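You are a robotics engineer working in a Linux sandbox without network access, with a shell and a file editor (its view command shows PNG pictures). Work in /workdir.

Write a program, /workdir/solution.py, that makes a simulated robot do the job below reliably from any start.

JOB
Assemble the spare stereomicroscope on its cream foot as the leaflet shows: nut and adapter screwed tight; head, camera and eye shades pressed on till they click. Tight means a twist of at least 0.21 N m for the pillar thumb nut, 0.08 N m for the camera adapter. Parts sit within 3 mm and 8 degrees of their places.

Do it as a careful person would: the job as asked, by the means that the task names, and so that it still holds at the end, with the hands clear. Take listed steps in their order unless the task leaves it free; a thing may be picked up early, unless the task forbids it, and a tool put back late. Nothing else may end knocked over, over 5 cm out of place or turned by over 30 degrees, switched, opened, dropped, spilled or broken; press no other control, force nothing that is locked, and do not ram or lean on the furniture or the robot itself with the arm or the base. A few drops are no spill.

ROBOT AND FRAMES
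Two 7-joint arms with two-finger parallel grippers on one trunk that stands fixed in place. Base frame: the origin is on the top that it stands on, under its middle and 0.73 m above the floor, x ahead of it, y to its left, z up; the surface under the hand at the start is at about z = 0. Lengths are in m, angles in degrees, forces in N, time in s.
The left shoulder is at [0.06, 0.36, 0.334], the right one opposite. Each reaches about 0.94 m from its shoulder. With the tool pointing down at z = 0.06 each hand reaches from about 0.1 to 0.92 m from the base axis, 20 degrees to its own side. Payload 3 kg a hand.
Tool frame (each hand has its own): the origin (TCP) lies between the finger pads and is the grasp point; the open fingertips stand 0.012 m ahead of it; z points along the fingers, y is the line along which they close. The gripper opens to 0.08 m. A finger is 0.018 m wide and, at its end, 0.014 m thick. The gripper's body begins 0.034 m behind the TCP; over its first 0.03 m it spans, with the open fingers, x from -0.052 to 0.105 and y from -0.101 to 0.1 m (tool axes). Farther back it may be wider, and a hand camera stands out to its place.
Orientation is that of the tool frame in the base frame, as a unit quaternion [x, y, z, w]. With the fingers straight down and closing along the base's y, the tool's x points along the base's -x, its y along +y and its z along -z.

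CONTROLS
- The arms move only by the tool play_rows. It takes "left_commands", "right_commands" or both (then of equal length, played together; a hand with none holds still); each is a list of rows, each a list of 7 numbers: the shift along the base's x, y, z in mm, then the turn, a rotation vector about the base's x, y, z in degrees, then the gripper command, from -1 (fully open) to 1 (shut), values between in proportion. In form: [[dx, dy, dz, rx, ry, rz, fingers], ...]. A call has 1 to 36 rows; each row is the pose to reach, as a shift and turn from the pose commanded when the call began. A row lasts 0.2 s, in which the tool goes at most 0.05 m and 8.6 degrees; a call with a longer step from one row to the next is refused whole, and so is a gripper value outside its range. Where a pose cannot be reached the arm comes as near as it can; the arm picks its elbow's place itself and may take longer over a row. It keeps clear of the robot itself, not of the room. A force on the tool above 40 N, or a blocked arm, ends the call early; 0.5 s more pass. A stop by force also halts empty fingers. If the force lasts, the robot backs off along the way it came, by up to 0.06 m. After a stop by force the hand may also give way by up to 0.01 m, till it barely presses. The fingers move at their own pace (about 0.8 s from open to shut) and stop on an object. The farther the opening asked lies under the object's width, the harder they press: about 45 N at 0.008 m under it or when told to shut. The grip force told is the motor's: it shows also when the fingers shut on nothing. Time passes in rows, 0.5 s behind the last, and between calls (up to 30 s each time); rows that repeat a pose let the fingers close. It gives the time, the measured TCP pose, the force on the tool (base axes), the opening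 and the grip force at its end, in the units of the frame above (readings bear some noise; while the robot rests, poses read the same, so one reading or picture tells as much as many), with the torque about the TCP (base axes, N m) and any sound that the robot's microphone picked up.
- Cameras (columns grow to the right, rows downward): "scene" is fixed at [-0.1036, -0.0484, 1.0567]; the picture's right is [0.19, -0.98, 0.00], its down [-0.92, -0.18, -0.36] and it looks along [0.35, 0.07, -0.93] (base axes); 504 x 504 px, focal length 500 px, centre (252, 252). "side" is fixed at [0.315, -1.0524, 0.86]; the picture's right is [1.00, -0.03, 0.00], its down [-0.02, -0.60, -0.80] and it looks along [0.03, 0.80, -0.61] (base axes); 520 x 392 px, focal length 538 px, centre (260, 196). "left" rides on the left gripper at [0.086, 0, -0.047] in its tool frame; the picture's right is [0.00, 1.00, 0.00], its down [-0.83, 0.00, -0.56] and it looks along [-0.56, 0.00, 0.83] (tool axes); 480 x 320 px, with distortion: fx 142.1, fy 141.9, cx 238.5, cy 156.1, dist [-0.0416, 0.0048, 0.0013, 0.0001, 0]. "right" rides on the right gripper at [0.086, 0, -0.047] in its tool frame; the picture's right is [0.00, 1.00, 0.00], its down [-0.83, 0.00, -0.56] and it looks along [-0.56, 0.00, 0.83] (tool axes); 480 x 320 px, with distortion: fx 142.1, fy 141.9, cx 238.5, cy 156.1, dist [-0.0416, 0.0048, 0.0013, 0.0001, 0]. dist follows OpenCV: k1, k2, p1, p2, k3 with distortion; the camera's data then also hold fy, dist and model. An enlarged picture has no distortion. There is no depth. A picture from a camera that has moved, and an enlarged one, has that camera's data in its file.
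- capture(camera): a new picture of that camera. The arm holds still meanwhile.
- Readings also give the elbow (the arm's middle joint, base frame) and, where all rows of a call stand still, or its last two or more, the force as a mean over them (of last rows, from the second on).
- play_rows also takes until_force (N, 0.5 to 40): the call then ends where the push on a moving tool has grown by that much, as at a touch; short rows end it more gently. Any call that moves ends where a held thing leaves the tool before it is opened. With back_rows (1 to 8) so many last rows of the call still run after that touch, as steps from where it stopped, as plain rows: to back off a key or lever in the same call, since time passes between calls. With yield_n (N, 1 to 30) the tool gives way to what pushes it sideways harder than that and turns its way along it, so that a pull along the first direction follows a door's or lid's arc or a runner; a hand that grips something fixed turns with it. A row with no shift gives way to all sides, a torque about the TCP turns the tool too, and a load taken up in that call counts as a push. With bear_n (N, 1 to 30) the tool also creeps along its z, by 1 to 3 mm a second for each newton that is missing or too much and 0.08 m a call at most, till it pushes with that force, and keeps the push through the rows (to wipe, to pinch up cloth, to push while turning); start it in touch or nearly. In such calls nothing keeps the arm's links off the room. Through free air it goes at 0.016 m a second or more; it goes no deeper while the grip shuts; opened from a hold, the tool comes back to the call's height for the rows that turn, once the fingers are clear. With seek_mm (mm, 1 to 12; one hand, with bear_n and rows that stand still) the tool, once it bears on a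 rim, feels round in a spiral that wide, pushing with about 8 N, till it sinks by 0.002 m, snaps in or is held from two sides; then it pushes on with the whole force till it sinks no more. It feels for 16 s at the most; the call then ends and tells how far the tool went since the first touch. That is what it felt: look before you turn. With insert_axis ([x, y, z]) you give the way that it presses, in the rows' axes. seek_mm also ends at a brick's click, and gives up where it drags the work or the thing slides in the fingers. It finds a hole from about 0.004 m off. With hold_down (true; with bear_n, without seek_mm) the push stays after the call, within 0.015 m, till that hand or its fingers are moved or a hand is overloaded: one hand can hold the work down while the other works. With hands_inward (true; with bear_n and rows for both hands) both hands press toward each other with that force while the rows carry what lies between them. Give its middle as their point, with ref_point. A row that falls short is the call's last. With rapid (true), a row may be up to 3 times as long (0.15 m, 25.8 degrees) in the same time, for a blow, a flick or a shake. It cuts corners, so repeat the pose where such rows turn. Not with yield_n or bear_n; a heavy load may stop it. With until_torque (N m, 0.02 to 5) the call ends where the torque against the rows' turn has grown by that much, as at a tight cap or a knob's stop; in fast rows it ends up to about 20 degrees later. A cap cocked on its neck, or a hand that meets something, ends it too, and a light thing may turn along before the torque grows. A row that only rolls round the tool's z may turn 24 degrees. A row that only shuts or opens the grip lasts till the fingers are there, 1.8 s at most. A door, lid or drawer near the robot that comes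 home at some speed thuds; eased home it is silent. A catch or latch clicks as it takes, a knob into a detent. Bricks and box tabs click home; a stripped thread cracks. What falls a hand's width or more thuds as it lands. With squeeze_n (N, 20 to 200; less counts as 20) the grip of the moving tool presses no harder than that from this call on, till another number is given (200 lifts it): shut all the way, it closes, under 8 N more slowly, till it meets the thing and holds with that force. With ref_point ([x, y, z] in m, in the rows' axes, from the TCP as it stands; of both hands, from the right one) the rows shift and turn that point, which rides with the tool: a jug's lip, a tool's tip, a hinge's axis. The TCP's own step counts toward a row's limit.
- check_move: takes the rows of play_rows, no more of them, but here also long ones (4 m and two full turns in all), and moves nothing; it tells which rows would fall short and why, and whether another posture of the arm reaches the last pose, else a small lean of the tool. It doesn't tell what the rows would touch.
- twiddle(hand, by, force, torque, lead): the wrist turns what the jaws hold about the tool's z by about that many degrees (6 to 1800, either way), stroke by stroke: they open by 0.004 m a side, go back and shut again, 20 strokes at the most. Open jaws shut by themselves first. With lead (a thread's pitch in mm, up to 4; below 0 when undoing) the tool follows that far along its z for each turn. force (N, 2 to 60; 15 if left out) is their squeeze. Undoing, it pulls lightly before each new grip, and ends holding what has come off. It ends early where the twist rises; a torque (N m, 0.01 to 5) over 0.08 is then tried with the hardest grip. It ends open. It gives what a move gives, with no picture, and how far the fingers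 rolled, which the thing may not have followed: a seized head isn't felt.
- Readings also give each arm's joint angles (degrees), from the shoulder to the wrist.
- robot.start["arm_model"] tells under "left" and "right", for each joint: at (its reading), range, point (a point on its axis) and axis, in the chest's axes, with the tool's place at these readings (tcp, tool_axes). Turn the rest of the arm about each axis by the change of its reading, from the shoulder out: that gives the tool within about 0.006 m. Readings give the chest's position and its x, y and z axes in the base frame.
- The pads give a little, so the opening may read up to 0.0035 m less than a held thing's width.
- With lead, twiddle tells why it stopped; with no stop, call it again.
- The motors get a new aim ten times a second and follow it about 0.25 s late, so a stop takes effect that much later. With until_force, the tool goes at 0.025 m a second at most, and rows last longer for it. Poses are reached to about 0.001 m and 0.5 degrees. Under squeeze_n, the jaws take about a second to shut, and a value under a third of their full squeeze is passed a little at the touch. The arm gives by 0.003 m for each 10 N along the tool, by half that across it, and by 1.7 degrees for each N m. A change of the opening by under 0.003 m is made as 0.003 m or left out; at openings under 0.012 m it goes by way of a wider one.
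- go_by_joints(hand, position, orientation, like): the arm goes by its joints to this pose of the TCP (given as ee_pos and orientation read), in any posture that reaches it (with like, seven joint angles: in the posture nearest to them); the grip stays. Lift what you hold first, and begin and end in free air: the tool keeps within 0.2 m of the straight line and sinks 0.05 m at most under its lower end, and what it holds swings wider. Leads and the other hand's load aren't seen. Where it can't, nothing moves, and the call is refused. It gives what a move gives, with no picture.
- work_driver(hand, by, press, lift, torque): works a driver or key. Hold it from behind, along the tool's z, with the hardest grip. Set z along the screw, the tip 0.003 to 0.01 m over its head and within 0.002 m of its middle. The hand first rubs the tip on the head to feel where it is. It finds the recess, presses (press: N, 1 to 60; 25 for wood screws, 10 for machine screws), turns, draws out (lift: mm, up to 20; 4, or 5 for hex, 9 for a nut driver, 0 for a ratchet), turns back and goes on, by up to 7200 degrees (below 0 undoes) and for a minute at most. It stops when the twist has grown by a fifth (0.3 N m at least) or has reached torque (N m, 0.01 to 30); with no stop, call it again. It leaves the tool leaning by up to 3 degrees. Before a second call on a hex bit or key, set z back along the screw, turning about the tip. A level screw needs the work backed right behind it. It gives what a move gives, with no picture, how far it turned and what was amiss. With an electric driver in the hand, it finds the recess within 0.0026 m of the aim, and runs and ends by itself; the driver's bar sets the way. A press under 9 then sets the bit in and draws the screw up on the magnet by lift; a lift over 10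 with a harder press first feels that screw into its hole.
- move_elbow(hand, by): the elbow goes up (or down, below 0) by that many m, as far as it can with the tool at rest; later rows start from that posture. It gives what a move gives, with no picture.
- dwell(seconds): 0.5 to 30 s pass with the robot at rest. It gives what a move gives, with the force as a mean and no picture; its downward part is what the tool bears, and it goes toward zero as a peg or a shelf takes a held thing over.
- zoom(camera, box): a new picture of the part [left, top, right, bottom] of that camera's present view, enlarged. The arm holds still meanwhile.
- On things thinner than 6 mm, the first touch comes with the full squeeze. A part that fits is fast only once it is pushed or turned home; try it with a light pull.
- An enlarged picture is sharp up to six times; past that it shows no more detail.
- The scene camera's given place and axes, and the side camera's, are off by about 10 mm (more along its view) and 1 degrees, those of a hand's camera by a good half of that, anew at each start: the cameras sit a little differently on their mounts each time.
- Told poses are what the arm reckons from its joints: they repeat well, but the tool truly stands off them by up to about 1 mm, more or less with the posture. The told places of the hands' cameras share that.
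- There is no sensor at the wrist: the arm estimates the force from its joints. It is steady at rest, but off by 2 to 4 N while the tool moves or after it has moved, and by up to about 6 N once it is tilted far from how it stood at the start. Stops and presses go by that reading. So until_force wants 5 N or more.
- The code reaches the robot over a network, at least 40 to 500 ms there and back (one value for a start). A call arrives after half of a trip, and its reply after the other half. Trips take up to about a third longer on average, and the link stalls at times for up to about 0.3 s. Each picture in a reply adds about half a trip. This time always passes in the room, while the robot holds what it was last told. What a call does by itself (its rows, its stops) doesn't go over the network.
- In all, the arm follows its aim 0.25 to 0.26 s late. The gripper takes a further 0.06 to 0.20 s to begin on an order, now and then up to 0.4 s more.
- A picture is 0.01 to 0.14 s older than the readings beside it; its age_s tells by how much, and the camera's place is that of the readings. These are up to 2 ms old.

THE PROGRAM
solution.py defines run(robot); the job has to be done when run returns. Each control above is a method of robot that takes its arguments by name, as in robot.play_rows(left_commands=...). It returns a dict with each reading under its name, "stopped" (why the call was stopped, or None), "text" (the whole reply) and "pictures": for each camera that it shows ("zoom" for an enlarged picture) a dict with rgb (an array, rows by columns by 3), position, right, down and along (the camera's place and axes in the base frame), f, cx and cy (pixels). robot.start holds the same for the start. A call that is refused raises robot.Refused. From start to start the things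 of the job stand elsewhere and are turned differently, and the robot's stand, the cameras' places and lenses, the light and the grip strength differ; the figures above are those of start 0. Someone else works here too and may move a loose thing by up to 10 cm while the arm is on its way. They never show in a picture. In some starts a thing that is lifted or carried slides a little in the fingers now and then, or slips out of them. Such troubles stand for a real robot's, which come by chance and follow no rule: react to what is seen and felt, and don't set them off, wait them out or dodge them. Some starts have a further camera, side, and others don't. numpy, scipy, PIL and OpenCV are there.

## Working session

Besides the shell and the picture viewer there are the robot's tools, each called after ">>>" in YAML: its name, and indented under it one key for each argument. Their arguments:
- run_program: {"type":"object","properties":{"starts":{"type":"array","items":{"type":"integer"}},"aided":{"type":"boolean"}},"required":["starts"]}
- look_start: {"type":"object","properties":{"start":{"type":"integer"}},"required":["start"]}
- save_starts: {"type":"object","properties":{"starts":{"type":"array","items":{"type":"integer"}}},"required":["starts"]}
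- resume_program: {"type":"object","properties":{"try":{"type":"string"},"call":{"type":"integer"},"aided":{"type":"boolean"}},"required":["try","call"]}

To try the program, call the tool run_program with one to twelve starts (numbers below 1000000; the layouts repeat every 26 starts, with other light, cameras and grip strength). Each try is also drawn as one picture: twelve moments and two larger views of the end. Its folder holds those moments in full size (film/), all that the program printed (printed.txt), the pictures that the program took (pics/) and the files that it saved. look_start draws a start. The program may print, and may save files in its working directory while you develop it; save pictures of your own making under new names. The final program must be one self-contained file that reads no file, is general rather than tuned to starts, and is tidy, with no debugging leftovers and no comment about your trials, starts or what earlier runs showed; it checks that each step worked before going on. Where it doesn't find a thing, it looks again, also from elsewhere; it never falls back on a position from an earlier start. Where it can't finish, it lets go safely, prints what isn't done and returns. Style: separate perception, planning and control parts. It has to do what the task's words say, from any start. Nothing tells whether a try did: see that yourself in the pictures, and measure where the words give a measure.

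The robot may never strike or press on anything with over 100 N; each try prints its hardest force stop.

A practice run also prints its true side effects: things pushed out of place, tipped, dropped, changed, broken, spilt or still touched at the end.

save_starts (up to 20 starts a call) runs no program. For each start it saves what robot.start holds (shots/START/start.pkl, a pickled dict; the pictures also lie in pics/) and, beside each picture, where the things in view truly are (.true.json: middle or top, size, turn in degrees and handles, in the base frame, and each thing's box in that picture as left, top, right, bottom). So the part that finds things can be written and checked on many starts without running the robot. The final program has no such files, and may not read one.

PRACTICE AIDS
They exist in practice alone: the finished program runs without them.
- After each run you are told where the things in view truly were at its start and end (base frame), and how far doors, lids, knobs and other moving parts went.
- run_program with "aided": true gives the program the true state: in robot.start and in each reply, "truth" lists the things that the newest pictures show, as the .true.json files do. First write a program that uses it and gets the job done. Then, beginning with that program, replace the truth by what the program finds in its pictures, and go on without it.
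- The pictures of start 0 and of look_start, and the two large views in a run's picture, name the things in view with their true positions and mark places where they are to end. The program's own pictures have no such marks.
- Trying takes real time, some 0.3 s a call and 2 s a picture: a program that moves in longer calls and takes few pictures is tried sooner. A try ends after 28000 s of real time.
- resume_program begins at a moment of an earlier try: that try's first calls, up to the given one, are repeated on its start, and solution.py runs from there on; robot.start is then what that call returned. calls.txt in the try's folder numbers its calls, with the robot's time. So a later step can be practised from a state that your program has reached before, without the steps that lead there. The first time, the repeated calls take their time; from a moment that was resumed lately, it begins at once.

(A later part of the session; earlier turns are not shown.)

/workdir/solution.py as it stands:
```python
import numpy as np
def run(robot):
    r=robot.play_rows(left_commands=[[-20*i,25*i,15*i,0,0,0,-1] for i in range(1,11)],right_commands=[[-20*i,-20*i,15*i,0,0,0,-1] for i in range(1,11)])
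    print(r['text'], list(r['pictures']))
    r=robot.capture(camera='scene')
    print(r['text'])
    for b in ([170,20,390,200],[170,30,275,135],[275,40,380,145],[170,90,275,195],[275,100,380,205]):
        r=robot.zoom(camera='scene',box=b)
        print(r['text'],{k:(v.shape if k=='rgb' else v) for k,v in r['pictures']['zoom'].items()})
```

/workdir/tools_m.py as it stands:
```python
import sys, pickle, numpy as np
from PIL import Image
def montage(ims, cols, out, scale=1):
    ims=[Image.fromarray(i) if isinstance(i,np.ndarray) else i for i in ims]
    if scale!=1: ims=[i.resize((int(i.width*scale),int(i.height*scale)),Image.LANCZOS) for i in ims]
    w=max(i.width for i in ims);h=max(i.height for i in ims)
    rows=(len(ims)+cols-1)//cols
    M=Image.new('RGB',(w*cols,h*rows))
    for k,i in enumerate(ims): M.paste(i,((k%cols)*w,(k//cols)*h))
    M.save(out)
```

View /workdir/m.png

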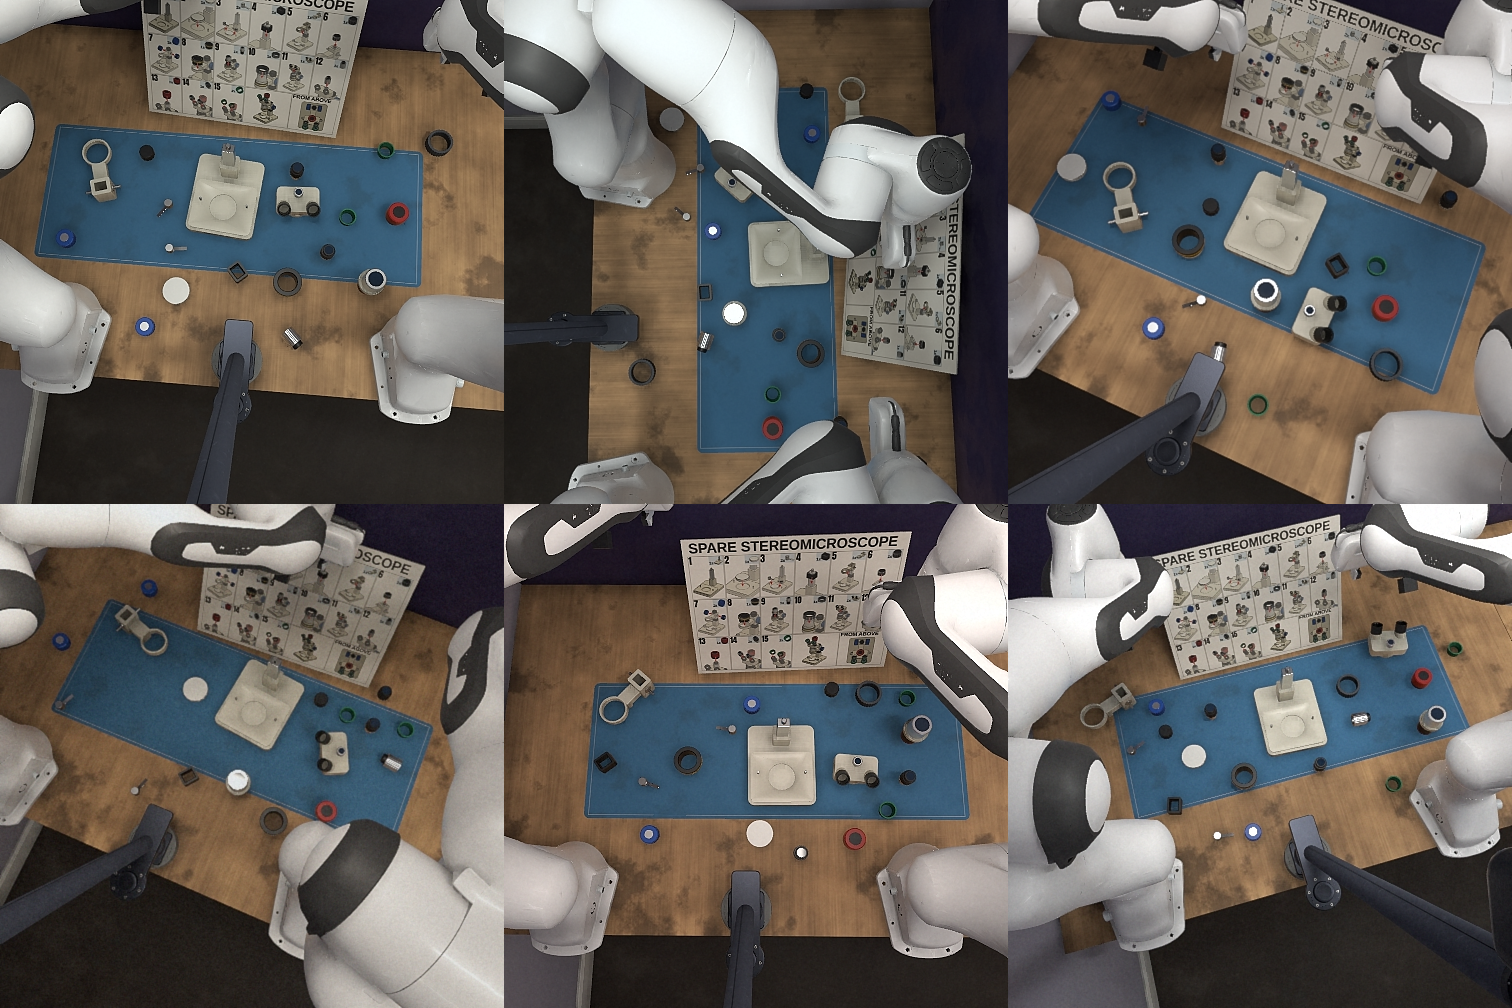

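View /workdir/runs/002_start0/film.png

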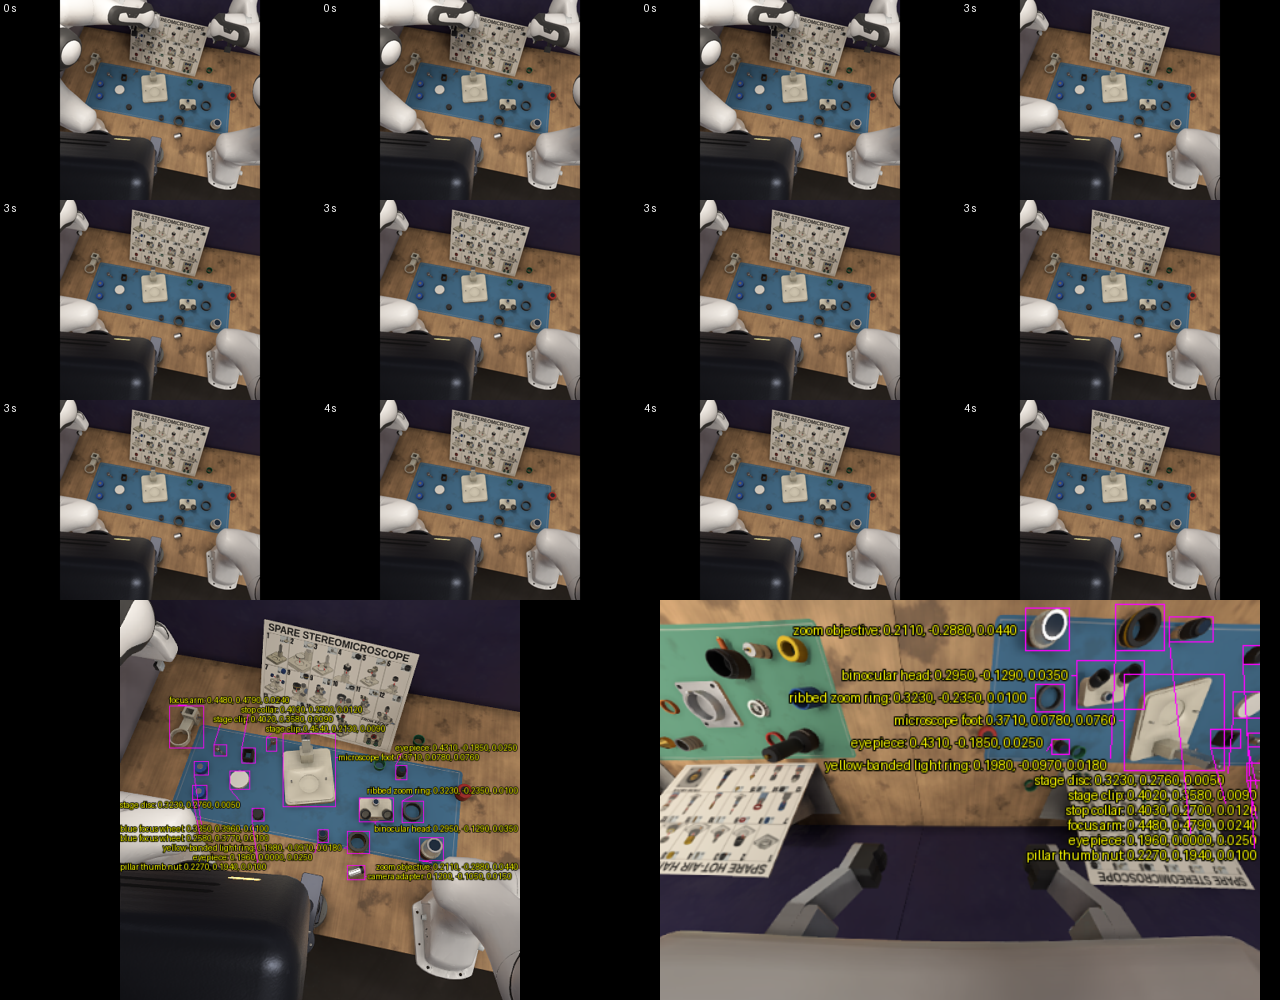

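```bash
cd /workdir; python3 -c "
from tools_m import *
S=[pickle.load(open(f'shots/{i}/start.pkl','rb')) for i in range(13)]
for s in S: print(s['pictures']['side']['position'],s['pictures']['side']['f'],s['pictures']['scene']['along'])
montage([s['pictures']['side']['rgb'] for s in S[1:10]],3,'m.png')
"; python3 -c "import cv2,scipy,numpy;print(cv2.__version__,scipy.__version__,numpy.__version__)"; pip list 2>/dev/null | head -30; which gcc g++ cc
```

```text
[ 0.315  -1.0524  0.86  ] 538.5 [ 0.3532  0.0679 -0.9331]
[ 0.4188 -0.8265  0.641 ] 440.4 [ 0.4653 -0.0387 -0.8843]
[ 0.2853 -0.6504  0.6239] 456.9 [ 0.222   0.0166 -0.9749]
[ 0.4309 -1.0028  1.0702] 538.5 [ 0.2237 -0.0013 -0.9747]
[ 0.5512 -1.1377  0.8337] 538.5 [ 0.2082 -0.0322 -0.9776]
[ 0.4716 -0.7192  0.6822] 501.8 [ 0.3332 -0.0119 -0.9428]
[ 0.2391 -0.7207  0.8225] 526.9 [ 0.2208  0.0153 -0.9752]
[-0.4365 -0.4308  0.5412] 527.9 [ 6.000e-04  1.192e-01 -9.929e-01]
[ 0.3638 -0.6381  0.7454] 496.1 [ 0.3027  0.1363 -0.9433]
[ 0.1923 -0.7365  0.8221] 486.3 [ 0.192   0.0778 -0.9783]
[ 0.3673 -0.7155  0.7566] 409.2 [ 2.199e-01  5.000e-04 -9.755e-01]
[0.5736 0.3976 0.987 ] 433.0 [ 0.2896 -0.0794 -0.9538]
[ 0.3492 -0.6405  0.7809] 479.3 [ 0.2042  0.013  -0.9788]
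4.12.0 1.16.1 2.3.5which: no gcc in (/usr/local/sbin:/usr/local/bin:/usr/sbin:/usr/bin:/sbin:/bin)
which: no g++ in (/usr/local/sbin:/usr/local/bin:/usr/sbin:/usr/bin:/sbin:/bin)
which: no cc in (/usr/local/sbin:/usr/local/bin:/usr/sbin:/usr/bin:/sbin:/bin)
```

View /workdir/m.png

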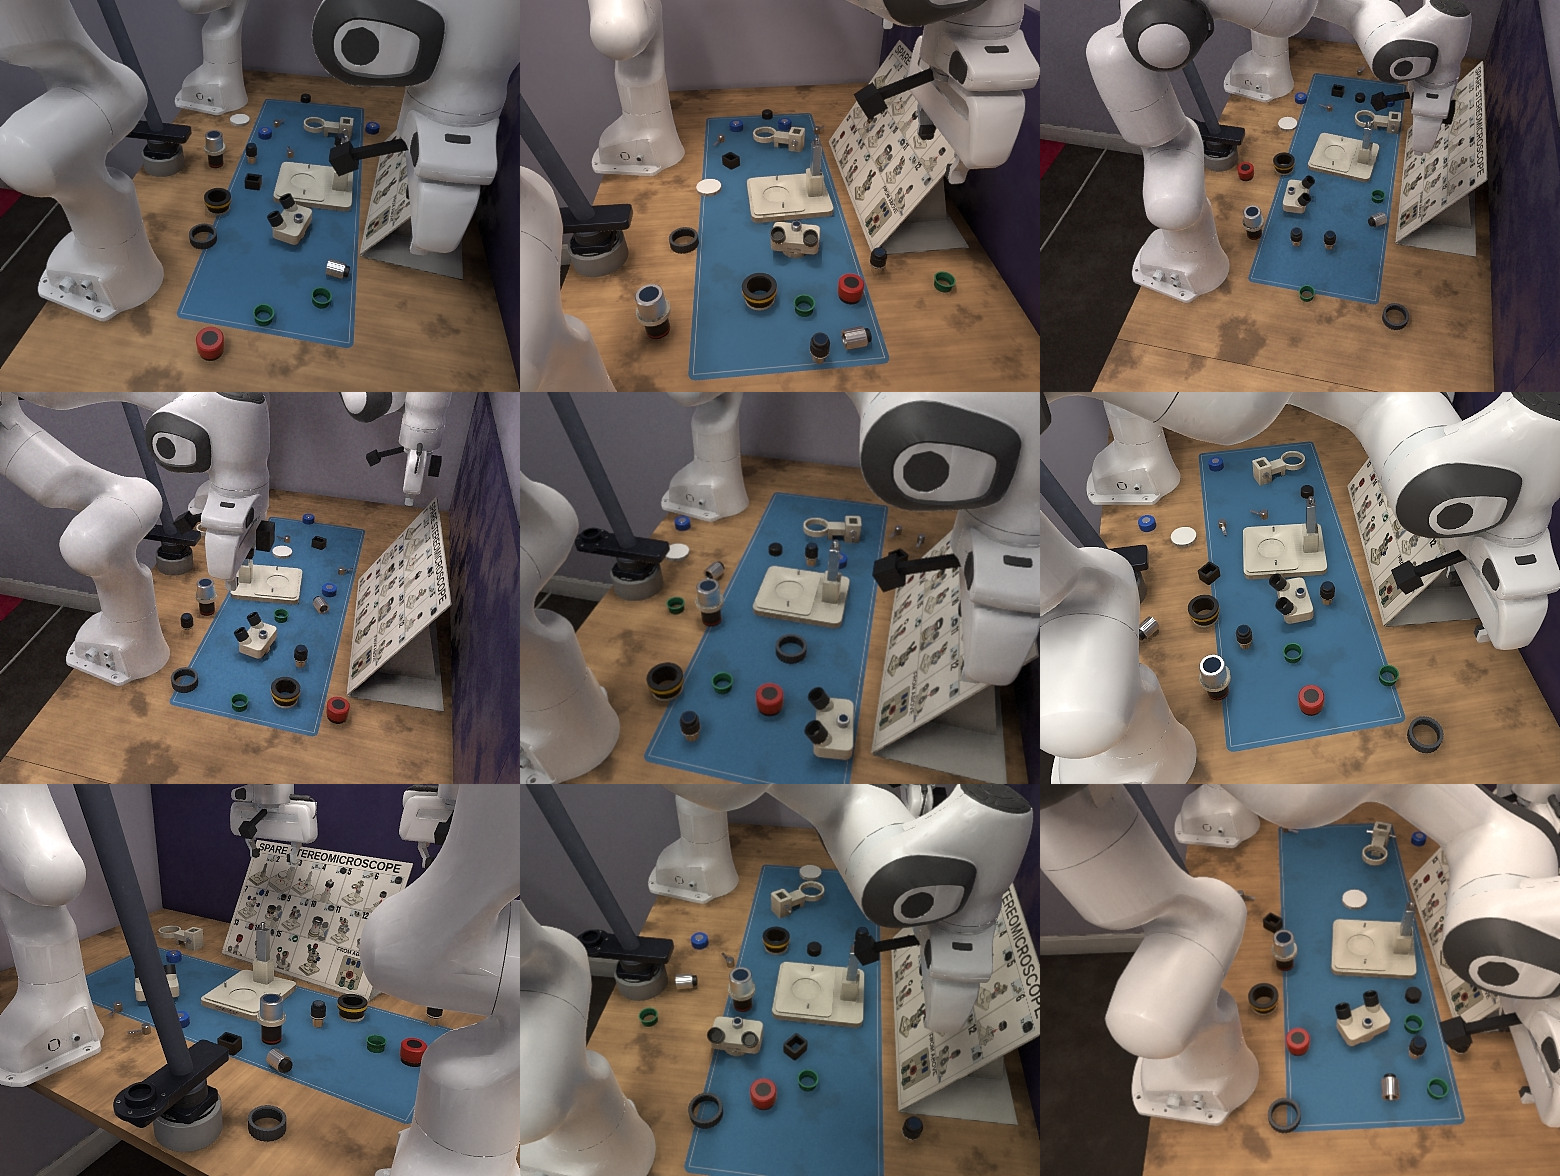

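```bash
cd /workdir; mkdir -p dev; cat > dev/base0.py <<'E'
import numpy as np, pickle, time
from scipy.spatial.transform import Rotation as Rot
DOWN=np.array([[-1,0,0],[0,1,0],[0,0,-1.]])
def Rz(a): return Rot.from_euler('z',a,degrees=True).as_matrix()
def Ry(a): return Rot.from_euler('y',a,degrees=True).as_matrix()
def Rx(a): return Rot.from_euler('x',a,degrees=True).as_matrix()
def project(pic,P):
    d=np.asarray(P,float)-pic['position']
    x=d@pic['right']/(d@pic['along']); y=d@pic['down']/(d@pic['along'])
    if 'dist' in pic:
        k1,k2,p1,p2,k3=pic['dist']; r=x*x+y*y; s=1+k1*r+k2*r*r
        x,y=x*s+2*p1*x*y+p2*(r+2*x*x),y*s+p1*(r+2*y*y)+2*p2*x*y
    return np.array([pic['cx']+pic['f']*x,pic['cy']+pic.get('fy',pic['f'])*y])
class Bot:
    def __init__(s,robot):
        s.r=robot; s.last=robot.start; s.grip={'left':-1,'right':-1}; s.shots=[]
        s.model=robot.start['pictures']
    def pose(s,h):
        return np.array(s.last[h+'_ee_pos']),Rot.from_quat(s.last[h+'_orientation']).as_matrix()
    def move(s,h,p=None,R=None,g=None,step=0.04,astep=8,hold=0,**kw):
        p0,R0=s.pose(h)
        p=p0 if p is None else np.array(p,float); R=R0 if R is None else R
        if g is not None: s.grip[h]=g
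        rv=Rot.from_matrix(R@R0.T).as_rotvec(degrees=True)
        n=max(1,int(np.ceil(max(np.linalg.norm(p-p0)/step,np.linalg.norm(rv)/astep))))
        n=min(n,36-hold)
        rows=[list((p-p0)*1000*i/n)+list(rv*i/n)+[s.grip[h]] for i in range(1,n+1)]
        rows+=[rows[-1]]*hold
        s.last=s.r.play_rows(**{h+'_commands':[[float(v) for v in r] for r in rows]},**kw)
        if s.last['stopped']: print('STOP',s.last['stopped'])
        return s.last
    def shot(s,cam,tag,P=None,half=None):
        if P is None:
            pic=s.r.capture(camera=cam)['pictures'][cam]
        else:
            pic=dict(s.model[cam])
            if cam in('left','right'):
                p,R=s.pose(cam)
                pic.update(position=p+R@[0.086,0,-0.047],right=R@[0,1,0],down=R@[-.83,0,-.56],along=R@[-.56,0,.83])
            u,v=project(pic,P); H,W=pic['rgb'].shape[:2]
            w=half*pic['f']/((np.array(P)-pic['position'])@pic['along']); 
            hw,hh=w*W/H,w
            u=np.clip(u,hw,W-hw); v=np.clip(v,hh,H-hh)
            pic=s.r.zoom(camera=cam,box=[int(u-hw),int(v-hh),int(u+hw),int(v+hh)])['pictures']['zoom']
        pic=dict(pic,tag=tag,cam=cam,state={k:v for k,v in s.last.items() if k not in('pictures','text','truth')})
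        s.shots.append(pic); return pic
    def save(s): pickle.dump(s.shots,open('shots.pkl','wb'))
E
cat dev/base0.py > solution.py; cat >> solution.py <<'E'
def run(robot):
    b=Bot(robot); T0=time.time()
    b.move('left',[0.40,0.3,0.3],DOWN); b.move('right',[0.4,-0.35,0.3],DOWN)
    b.shot('left','full')
    L={'foot':([0.371,0.078,0.06],.12),'disc':([.323,.276,.005],.04),'clip':([.402,.358,.009],.035),'collar':([.403,.27,.012],.035),'arm':([.448,.479,.024],.06),'wheel':([.335,.396,.01],.035),'nut':([.227,.194,.01],.035)}
    Rr={'light':([.198,-.097,.018],.04),'objective':([.211,-.288,.044],.06),'zring':([.323,-.235,.01],.04),'eyepiece':([.431,-.185,.025],.035),'head':([.295,-.129,.035],.06),'adapter':([.12,-.105,.015],.035),'camera':([.405,-.385,.015],.04),'shade':([.435,-.125,.01],.04)}
    for h,D in(('left',L),('right',Rr)):
        for n,(P,half) in D.items():
            P=np.array(P)
            z=0.25 if n=='foot' else 0.16 if n in('objective','head','adapter','light','shade') else 0.12
            b.move(h,[b.pose(h)[0][0],b.pose(h)[0][1],0.25])
            b.move(h,[P[0]+(0.05 if n=='adapter' else 0),P[1],0.25],DOWN)
            b.move(h,[P[0]+(0.05 if n=='adapter' else 0),P[1],z],DOWN)
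            b.shot(h,n,P,half)
        b.move(h,[b.pose(h)[0][0],b.pose(h)[0][1],0.3])
        b.move(h,[0.4,0.4 if h=='left' else -0.4,0.3])
    b.save(); print(time.time()-T0)
E
```

```text
(no output)
```

>>> run_program:
  starts: [0]

```text
start 0: the program ran to its end; ended at 78 s after 67 calls; force stops 0; side effects: none; picture: runs/003_start0/film.png
truly, at the start (base frame, m): microscope foot middle [0.371, 0.078, 0.076], turned -73.0 degrees; stage disc middle [0.323, 0.276, 0.005], turned 160.0 degrees; stage clip middle [0.454, 0.213, 0.009], turned 159.0 degrees; stage clip middle [0.402, 0.358, 0.009], turned -118.0 degrees; stop collar middle [0.403, 0.27, 0.012], turned -174.0 degrees; focus arm middle [0.448, 0.479, 0.024], turned -96.0 degrees; blue focus wheel middle [0.335, 0.396, 0.01], turned 88.0 degrees; blue focus wheel middle [0.258, 0.377, 0.01], turned 79.0 degrees; yellow-banded light ring middle [0.198, -0.097, 0.018], turned 168.0 degrees; zoom objective middle [0.211, -0.288, 0.044], turned 174.0 degrees; ribbed zoom ring middle [0.323, -0.235, 0.01], turned -22.0 degrees; eyepiece middle [0.196, 0.0, 0.025], turned 167.0 degrees; eyepiece middle [0.431, -0.185, 0.025], turned -43.0 degrees; pillar thumb nut middle [0.227, 0.194, 0.01], turned 163.0 degrees; binocular head middle [0.295, -0.129, 0.035], turned -80.0 degrees; camera adapter middle [0.12, -0.105, 0.015], turned 119.0 degrees
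truly, at the end (base frame, m): microscope foot middle [0.371, 0.078, 0.076], turned -73.0 degrees; stage disc middle [0.323, 0.276, 0.005], turned 160.0 degrees; stage clip middle [0.454, 0.213, 0.009], turned 159.0 degrees; stage clip middle [0.402, 0.358, 0.009], turned -118.0 degrees; stop collar middle [0.403, 0.27, 0.012], turned -174.0 degrees; focus arm middle [0.448, 0.479, 0.024], turned -96.0 degrees; blue focus wheel middle [0.335, 0.396, 0.01], turned 88.0 degrees; blue focus wheel middle [0.258, 0.377, 0.01], turned 79.0 degrees; yellow-banded light ring middle [0.198, -0.097, 0.018], turned 168.0 degrees; zoom objective middle [0.211, -0.288, 0.044], turned 174.0 degrees; ribbed zoom ring middle [0.323, -0.235, 0.01], turned -22.0 degrees; eyepiece middle [0.196, 0.0, 0.025], turned 167.0 degrees; eyepiece middle [0.431, -0.185, 0.025], turned -43.0 degrees; pillar thumb nut middle [0.227, 0.194, 0.01], turned 163.0 degrees; binocular head middle [0.295, -0.129, 0.035], turned -80.0 degrees; camera adapter middle [0.12, -0.105, 0.015], turned 119.0 degrees
20.586819410324097
```

```bash
cd /workdir; ls runs/003_start0; python3 -c "
from tools_m import *
S=pickle.load(open('runs/003_start0/shots.pkl','rb'))
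print([(s['tag'],s['rgb'].shape,round(s['f'])) for s in S])
montage([s['rgb'] for s in S],4,'m.png')
"
```

```text
calls.txt
film
film.png
pics
printed.txt
shots.pkl
solution.py
[('full', (320, 480, 3), 142), ('foot', (320, 480, 3), 310), ('disc', (320, 480, 3), 726), ('clip', (320, 480, 3), 816), ('collar', (320, 480, 3), 805), ('arm', (320, 480, 3), 437), ('wheel', (320, 480, 3), 816), ('nut', (320, 480, 3), 1164), ('light', (320, 480, 3), 813), ('objective', (320, 480, 3), 674), ('zring', (320, 480, 3), 704), ('eyepiece', (320, 480, 3), 752), ('head', (320, 480, 3), 500), ('adapter', (320, 480, 3), 798), ('camera', (320, 480, 3), 682), ('shade', (320, 480, 3), 831)]
```

View /workdir/m.png

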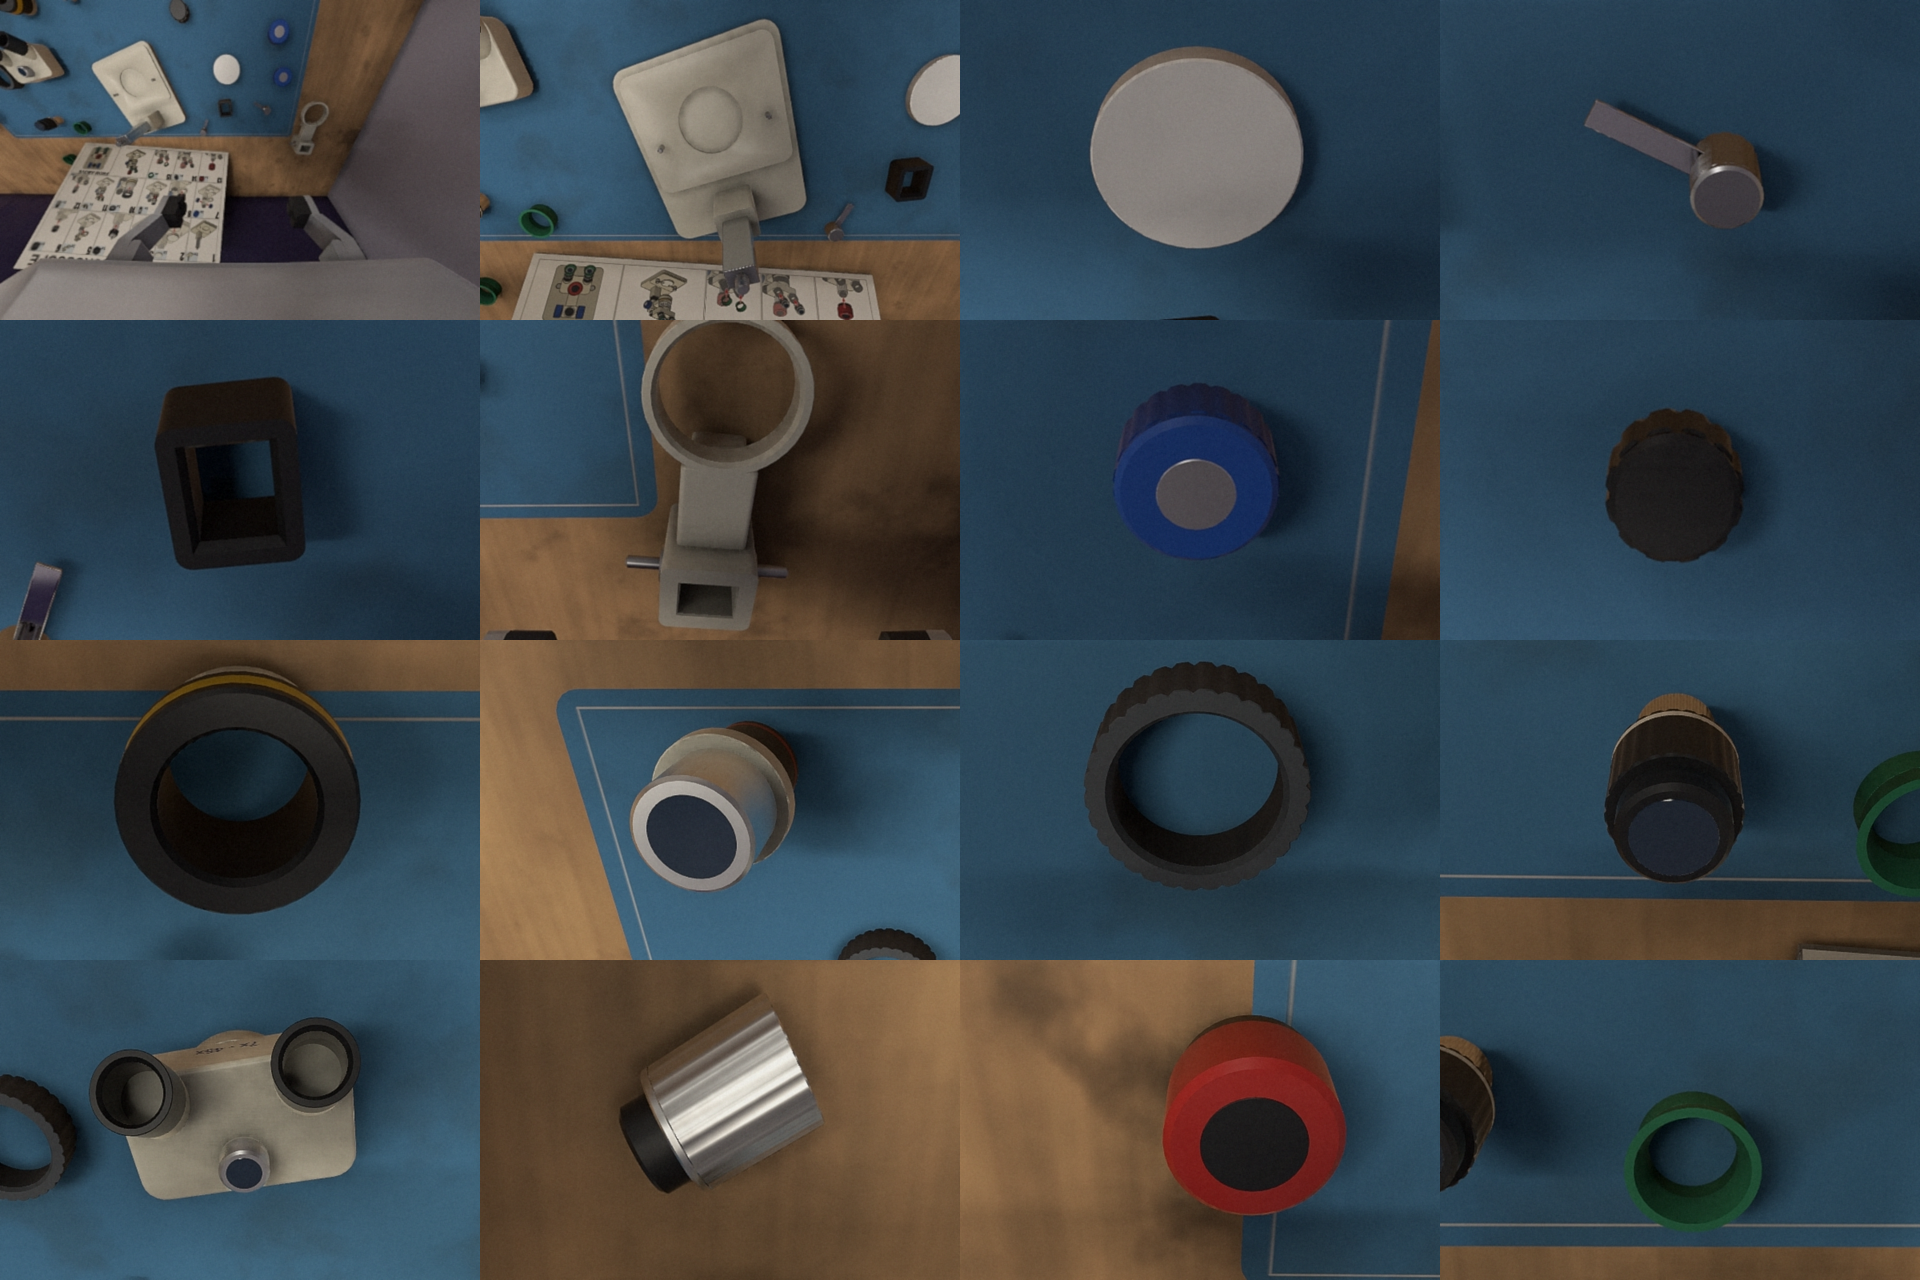

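```bash
cd /workdir; python3 -c "
import json,pickle,numpy as np
for t in json.load(open('shots/2/pics/000_scene.true.json'))['things']: print(t['name'],t['centre'],t['yaw'])
p=pickle.load(open('shots/2/start.pkl','rb'))['pictures']['scene']
def bp(u,v,z):
    d=p['along']+p['right']*(u-p['cx'])/p['f']+p['down']*(v-p['cy'])/p['f']; return p['position']+d*(z-p['position'][2])/d[2]
print(bp(1357-1008,199,.025),bp(1363-1008,235,.01),bp(1352-1008,263,.02),bp(1203-1008,295,.01))
"
cat dev/base0.py > solution.py; cat >> solution.py <<'E'
def run(robot):
    b=Bot(robot); T0=time.time()
    T={}
    for t in robot.start['truth']['things'] if isinstance(robot.start['truth'],dict) else robot.start['truth']: T.setdefault(t['name'],[]).append(t)
    b.move('left',[0.40,0.4,0.3],DOWN); b.move('right',[0.3,-0.4,0.4],DOWN)
    b.move('right',[0.2,-0.5,0.3],DOWN)
    for n,half in(('binocular head',.06),('focus arm',.08),('microscope foot',.11)):
        b.shot('side',n,T[n][0]['centre'],half)
    b.shot('side','pillar',np.array(T['microscope foot'][0]['centre'])+[.06,0,.04],.05)
    def show(h,n,P,z,yaw=0,half=.04,g=1):
        R=Rz(yaw)@DOWN
        b.move(h,[P[0],P[1],0.2],R,g=-1); b.move(h,[P[0],P[1],z],R); b.move(h,g=1,hold=4,squeeze_n=30)
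        print(n,b.last[h+'_width'],b.last[h+'_gripper_force'])
        b.move(h,[P[0],P[1],0.25],R)
        S=np.array([0.35,-0.15,0.35]) if h=='left' else np.array([0.35,-0.22,0.38])
        b.move(h,[P[0],P[1],0.35],R)
        y0=-90 if n!='clip' and n!='arm' else 0
        b.move(h,S,Rx(-28)@Rz(y0 if h=='left' else -y0)@DOWN)
        p,Rt=b.pose(h); b.shot('side',n,p+Rt[:,2]*(z/2),half)
        b.move(h,S,Rx(-80)@Rz(y0 if h=='left' else -y0)@DOWN)
        p,Rt=b.pose(h); b.shot('side',n,p+Rt[:,2]*(z/2),half)
        b.move(h,S,DOWN)
        b.move(h,[P[0],P[1],0.3],R); b.move(h,[P[0],P[1],z+.001],R); b.move(h,g=-1,hold=4); b.move(h,[P[0],P[1],0.25],R)
    c=lambda n,i=0:np.array(T[n][i]['centre'])
    show('left','disc',c('stage disc'),.014)
    t=T['stage clip'][0]; a=np.radians(t['yaw'])
    show('left','collar',c('stop collar'),.022,T['stop collar'][0]['yaw'])
    show('left','wheel',c('blue focus wheel',1),.02)
    show('left','nut',c('pillar thumb nut'),.02)
    b.move('left',[0.40,0.4,0.3],DOWN)
    show('right','light',c('yellow-banded light ring'),.035)
    show('right','objective',c('zoom objective'),.085,half=.06)
    show('right','eyepiece',c('eyepiece',1),.048)
    b.save(); print(time.time()-T0)
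E
```

```text
microscope foot [0.374, 0.145, 0.076] -88.0
stage disc [0.198, 0.2, 0.005] 8.0
stage clip [0.217, 0.402, 0.009] -122.0
stage clip [0.492, 0.44, 0.009] 49.0
stop collar [0.249, 0.297, 0.012] -51.0
focus arm [0.373, 0.377, 0.024] -109.0
blue focus wheel [0.265, 0.475, 0.01] 3.0
blue focus wheel [0.399, 0.472, 0.01] 170.0
yellow-banded light ring [0.294, -0.129, 0.018] -18.0
zoom objective [0.127, -0.176, 0.044] -17.0
ribbed zoom ring [0.155, 0.024, 0.01] 63.0
eyepiece [0.511, -0.084, 0.025] -102.0
eyepiece [0.377, -0.253, 0.025] -145.0
pillar thumb nut [0.355, 0.534, 0.01] 12.0
binocular head [0.369, -0.016, 0.035] -14.0
camera adapter [0.44, -0.231, 0.015] -174.0
[ 0.4419633 -0.1265544  0.025    ] [ 0.36180367 -0.145586    0.01      ] [ 0.29243644 -0.12073475  0.02      ] [0.19742716 0.20501107 0.01      ]
```

>>> run_program:
  starts: [2]
  aided: true

```text
start 2: the program ran to its end; ended at 185 s after 106 calls; force stops 1, the hardest at 40 N; side effects: none; picture: runs/004_start2/film.png
truly, at the start (base frame, m): microscope foot middle [0.374, 0.145, 0.076], turned -88.0 degrees; stage disc middle [0.198, 0.2, 0.005], turned 8.0 degrees; stage clip middle [0.217, 0.402, 0.009], turned -122.0 degrees; stage clip middle [0.492, 0.44, 0.009], turned 49.0 degrees; stop collar middle [0.249, 0.297, 0.012], turned -51.0 degrees; focus arm middle [0.373, 0.377, 0.024], turned -109.0 degrees; blue focus wheel middle [0.265, 0.475, 0.01], turned 3.0 degrees; blue focus wheel middle [0.399, 0.472, 0.01], turned 170.0 degrees; yellow-banded light ring middle [0.294, -0.129, 0.018], turned -18.0 degrees; zoom objective middle [0.127, -0.176, 0.044], turned -17.0 degrees; ribbed zoom ring middle [0.155, 0.024, 0.01], turned 63.0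 degrees; eyepiece middle [0.511, -0.084, 0.025], turned -102.0 degrees; eyepiece middle [0.377, -0.253, 0.025], turned -145.0 degrees; pillar thumb nut middle [0.355, 0.534, 0.01], turned 12.0 degrees; binocular head middle [0.369, -0.016, 0.035], turned -14.0 degrees; camera adapter middle [0.44, -0.231, 0.015], turned -174.0 degrees
truly, at the end (base frame, m): microscope foot middle [0.374, 0.145, 0.076], turned -88.0 degrees; stage disc middle [0.198, 0.2, 0.005], turned 8.0 degrees; stage clip middle [0.217, 0.402, 0.009], turned -122.0 degrees; stage clip middle [0.492, 0.44, 0.009], turned 49.0 degrees; stop collar middle [0.249, 0.297, 0.012], turned -51.0 degrees; focus arm middle [0.373, 0.377, 0.024], turned -109.0 degrees; blue focus wheel middle [0.265, 0.475, 0.01], turned 3.0 degrees; blue focus wheel middle [0.398, 0.461, 0.01], turned 169.0 degrees; yellow-banded light ring middle [0.406, -0.111, 0.027], turned 113.0 degrees; zoom objective middle [0.119, -0.175, 0.044], turned 2.0 degrees; ribbed zoom ring middle [0.155, 0.024, 0.01], turned 63.0 degrees; eyepiece middle [0.511, -0.084, 0.025], turned -102.0 degrees; eyepiece middle [0.378, -0.252, 0.025], turned -145.0 degrees; pillar thumb nut middle [0.354, 0.534, 0.01], turned 12.0 degrees; binocular head middle [0.369, -0.016, 0.035], turned -14.0 degrees; camera adapter middle [0.44, -0.231, 0.015], turned -174.0 degrees
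disc 0.0 22.4
collar 0.0002 0.0
wheel 0.0 26.1
STOP stopped in row 7 (left hand): the force on the tool passed its limit at 40 N (the readings are from after the stop); the commanded pose is now the measured one
nut 0.0312 28.8
light 0.0 26.6
objective 0.0 26.3
eyepiece 0.0278 29.4
55.03539037704468
```

```bash
cd /workdir; head -20 runs/004_start2/calls.txt; python3 -c "
from tools_m import *
S=pickle.load(open('runs/004_start2/shots.pkl','rb'))
for s in S: print(s['tag'],s['state']['left_ee_pos'],s['state']['right_ee_pos'],s['state']['left_width'],s['state']['right_width'])
montage([s['rgb'] for s in S[:4]+S[10:]],4,'m.png',0.9)
"
```

```text
1 1.8 s play_rows
2 4.7 s play_rows
3 6.4 s play_rows
4 6.5 s zoom
5 6.6 s zoom
6 6.7 s zoom
7 6.8 s zoom
8 9.2 s play_rows
9 10.0 s play_rows
10 13.2 s play_rows
11 13.9 s play_rows
12 14.7 s play_rows
13 17.6 s play_rows
14 17.7 s zoom
15 19.7 s play_rows
16 19.8 s zoom
17 23.4 s play_rows
18 26.0 s play_rows
19 27.0 s play_rows
20 29.2 s play_rows
binocular head [0.3999, 0.3991, 0.2996] [0.2003, -0.4986, 0.2993] 0.0799 0.0799
focus arm [0.3999, 0.3991, 0.2996] [0.2003, -0.4986, 0.2993] 0.0799 0.0799
microscope foot [0.3999, 0.3991, 0.2996] [0.2003, -0.4986, 0.2993] 0.0799 0.0799
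pillar [0.3999, 0.3991, 0.2996] [0.2003, -0.4986, 0.2993] 0.0799 0.0799
disc [0.3495, -0.1503, 0.3499] [0.2003, -0.4992, 0.3] 0.0 0.0799
disc [0.3513, -0.1496, 0.3502] [0.2003, -0.4993, 0.3] 0.0 0.0799
collar [0.3509, -0.1498, 0.3502] [0.2, -0.499, 0.3] 0.0002 0.0799
collar [0.3495, -0.1499, 0.3504] [0.2, -0.499, 0.3] 0.0002 0.0799
wheel [0.35, -0.1492, 0.3505] [0.2001, -0.499, 0.3] 0.0 0.0799
wheel [0.3505, -0.1505, 0.3496] [0.2001, -0.4991, 0.3001] 0.0 0.0799
nut [0.3499, -0.1496, 0.35] [0.2001, -0.499, 0.3001] 0.0312 0.0799
nut [0.3505, -0.1504, 0.3505] [0.2001, -0.499, 0.3001] 0.0312 0.0799
light [0.4004, 0.3998, 0.2995] [0.3502, -0.2201, 0.3798] 0.0799 0.0
light [0.4004, 0.3997, 0.2995] [0.3499, -0.22, 0.3802] 0.0799 0.0
objective [0.4004, 0.3997, 0.2995] [0.3502, -0.2197, 0.38] 0.0799 0.0
objective [0.4004, 0.3996, 0.2995] [0.35, -0.2195, 0.3799] 0.0799 0.0
eyepiece [0.4003, 0.3998, 0.2995] [0.3498, -0.219, 0.3798] 0.0799 0.0276
eyepiece [0.4003, 0.3998, 0.2995] [0.3503, -0.2202, 0.3799] 0.0799 0.0276
```

View /workdir/m.png

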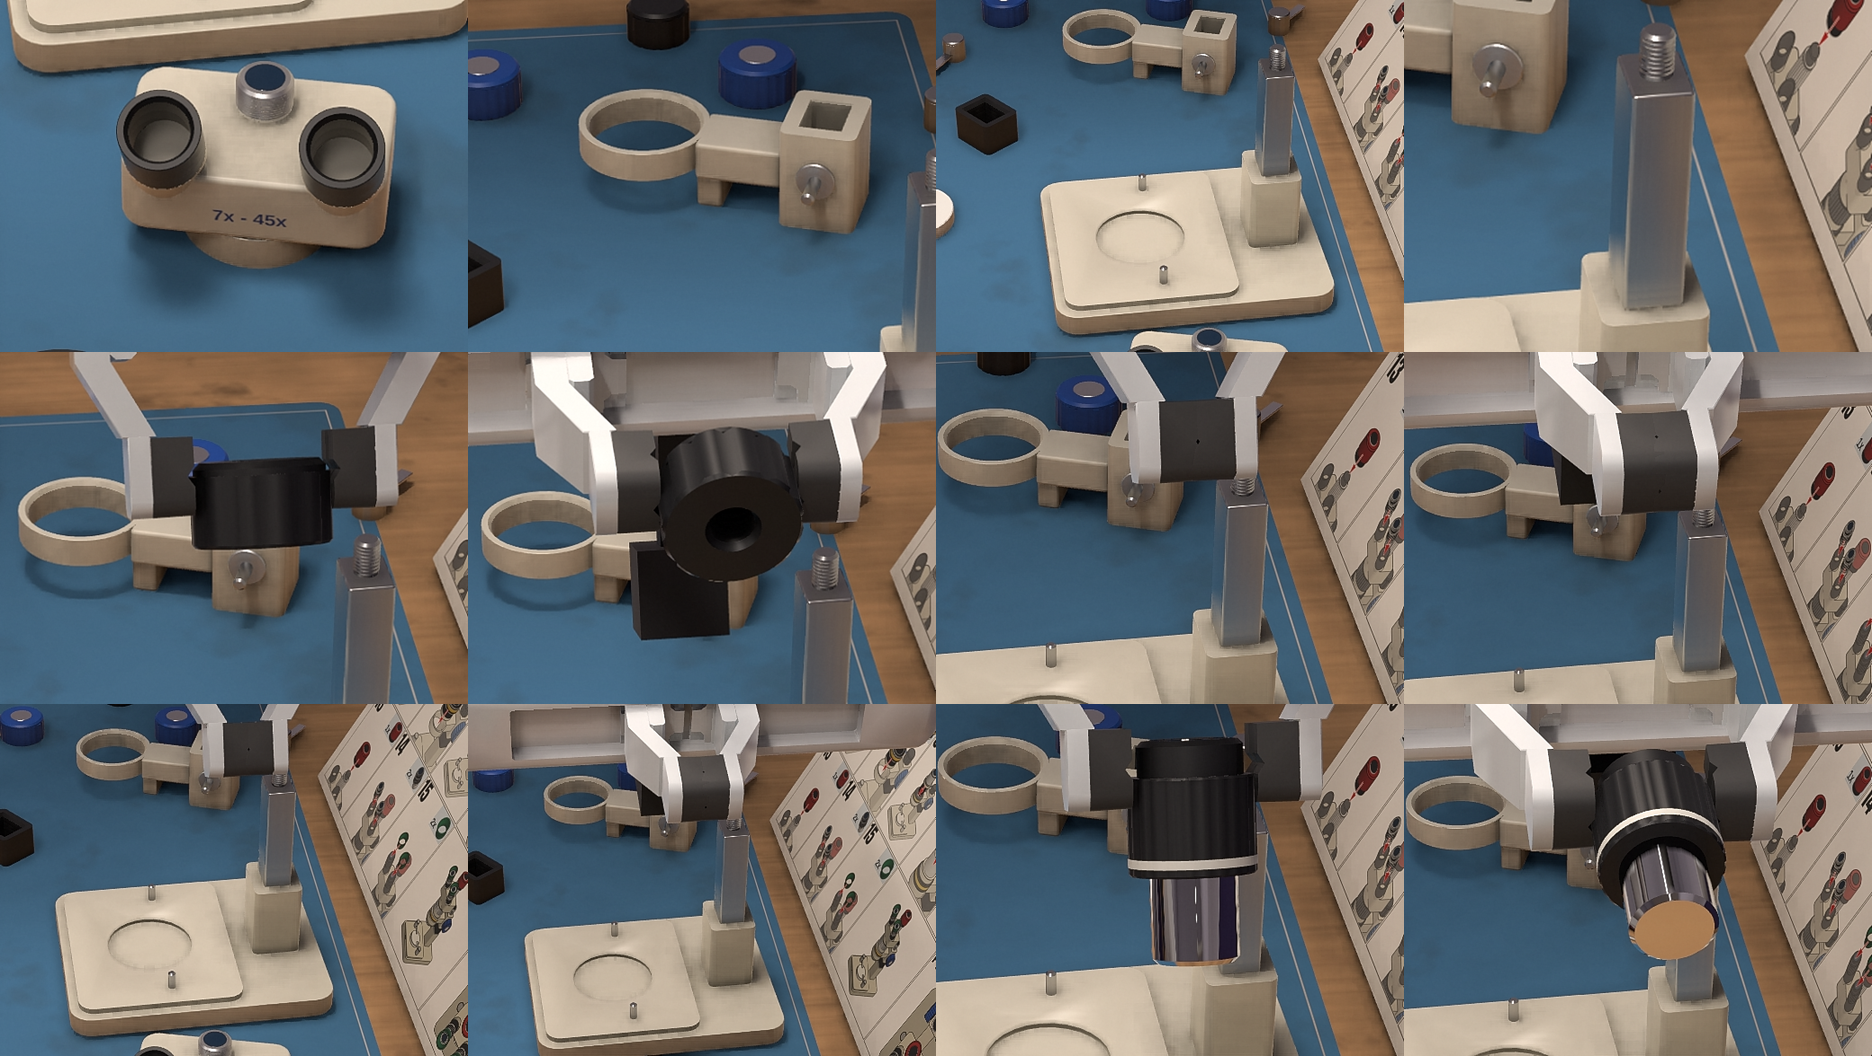

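```bash
cd /workdir; cat dev/base0.py > solution.py; cat >> solution.py <<'E'
def brief(r): 
    print('  |'.join(l for l in r['text'].split('\n') if not l.startswith(('chest',)) and not ('right_' in l)), {k:v for k,v in r.items() if k not in robot_keys})
def run(robot):
    global robot_keys
    robot_keys=set(robot.start)
    b=Bot(robot); T0=time.time()
    b.move('left',[0.40,0.4,0.3],DOWN); b.move('right',[0.3,-0.4,0.4],DOWN)
    brief(b.move('left',[0.198,0.2,0.2],DOWN))
    r=robot.check_move(left_commands=[[0,0,-186,0,0,0,-1]]); print(r)
    brief(b.move('left',[0.198,0.2,0.014],DOWN))
    brief(b.move('left',[0.25,0.3,0.2],DOWN))
    r=robot.check_move(left_commands=[[0,0,-100,0,0,0,-1],[100,0,-100,0,0,0,-1]]); print(r)
    brief(b.move('left',[0.4,0.3,0.25],DOWN))
    brief(b.move('left',[0.4,0.3,0.15],DOWN))
    b.last=robot.dwell(seconds=1); brief(b.last)
    b.last=robot.go_by_joints(hand='left',position=[0.3,0.0,0.3],orientation=list(Rot.from_matrix(Rz(120)@DOWN).as_quat())); brief(b.last)
    b.last=robot.move_elbow(hand='left',by=-0.05); brief(b.last)
    brief(b.move('left',[0.4,0.1,0.3]))
    print([m for m in dir(robot) if not m.startswith('_')])
E
```

```text
(no output)
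```

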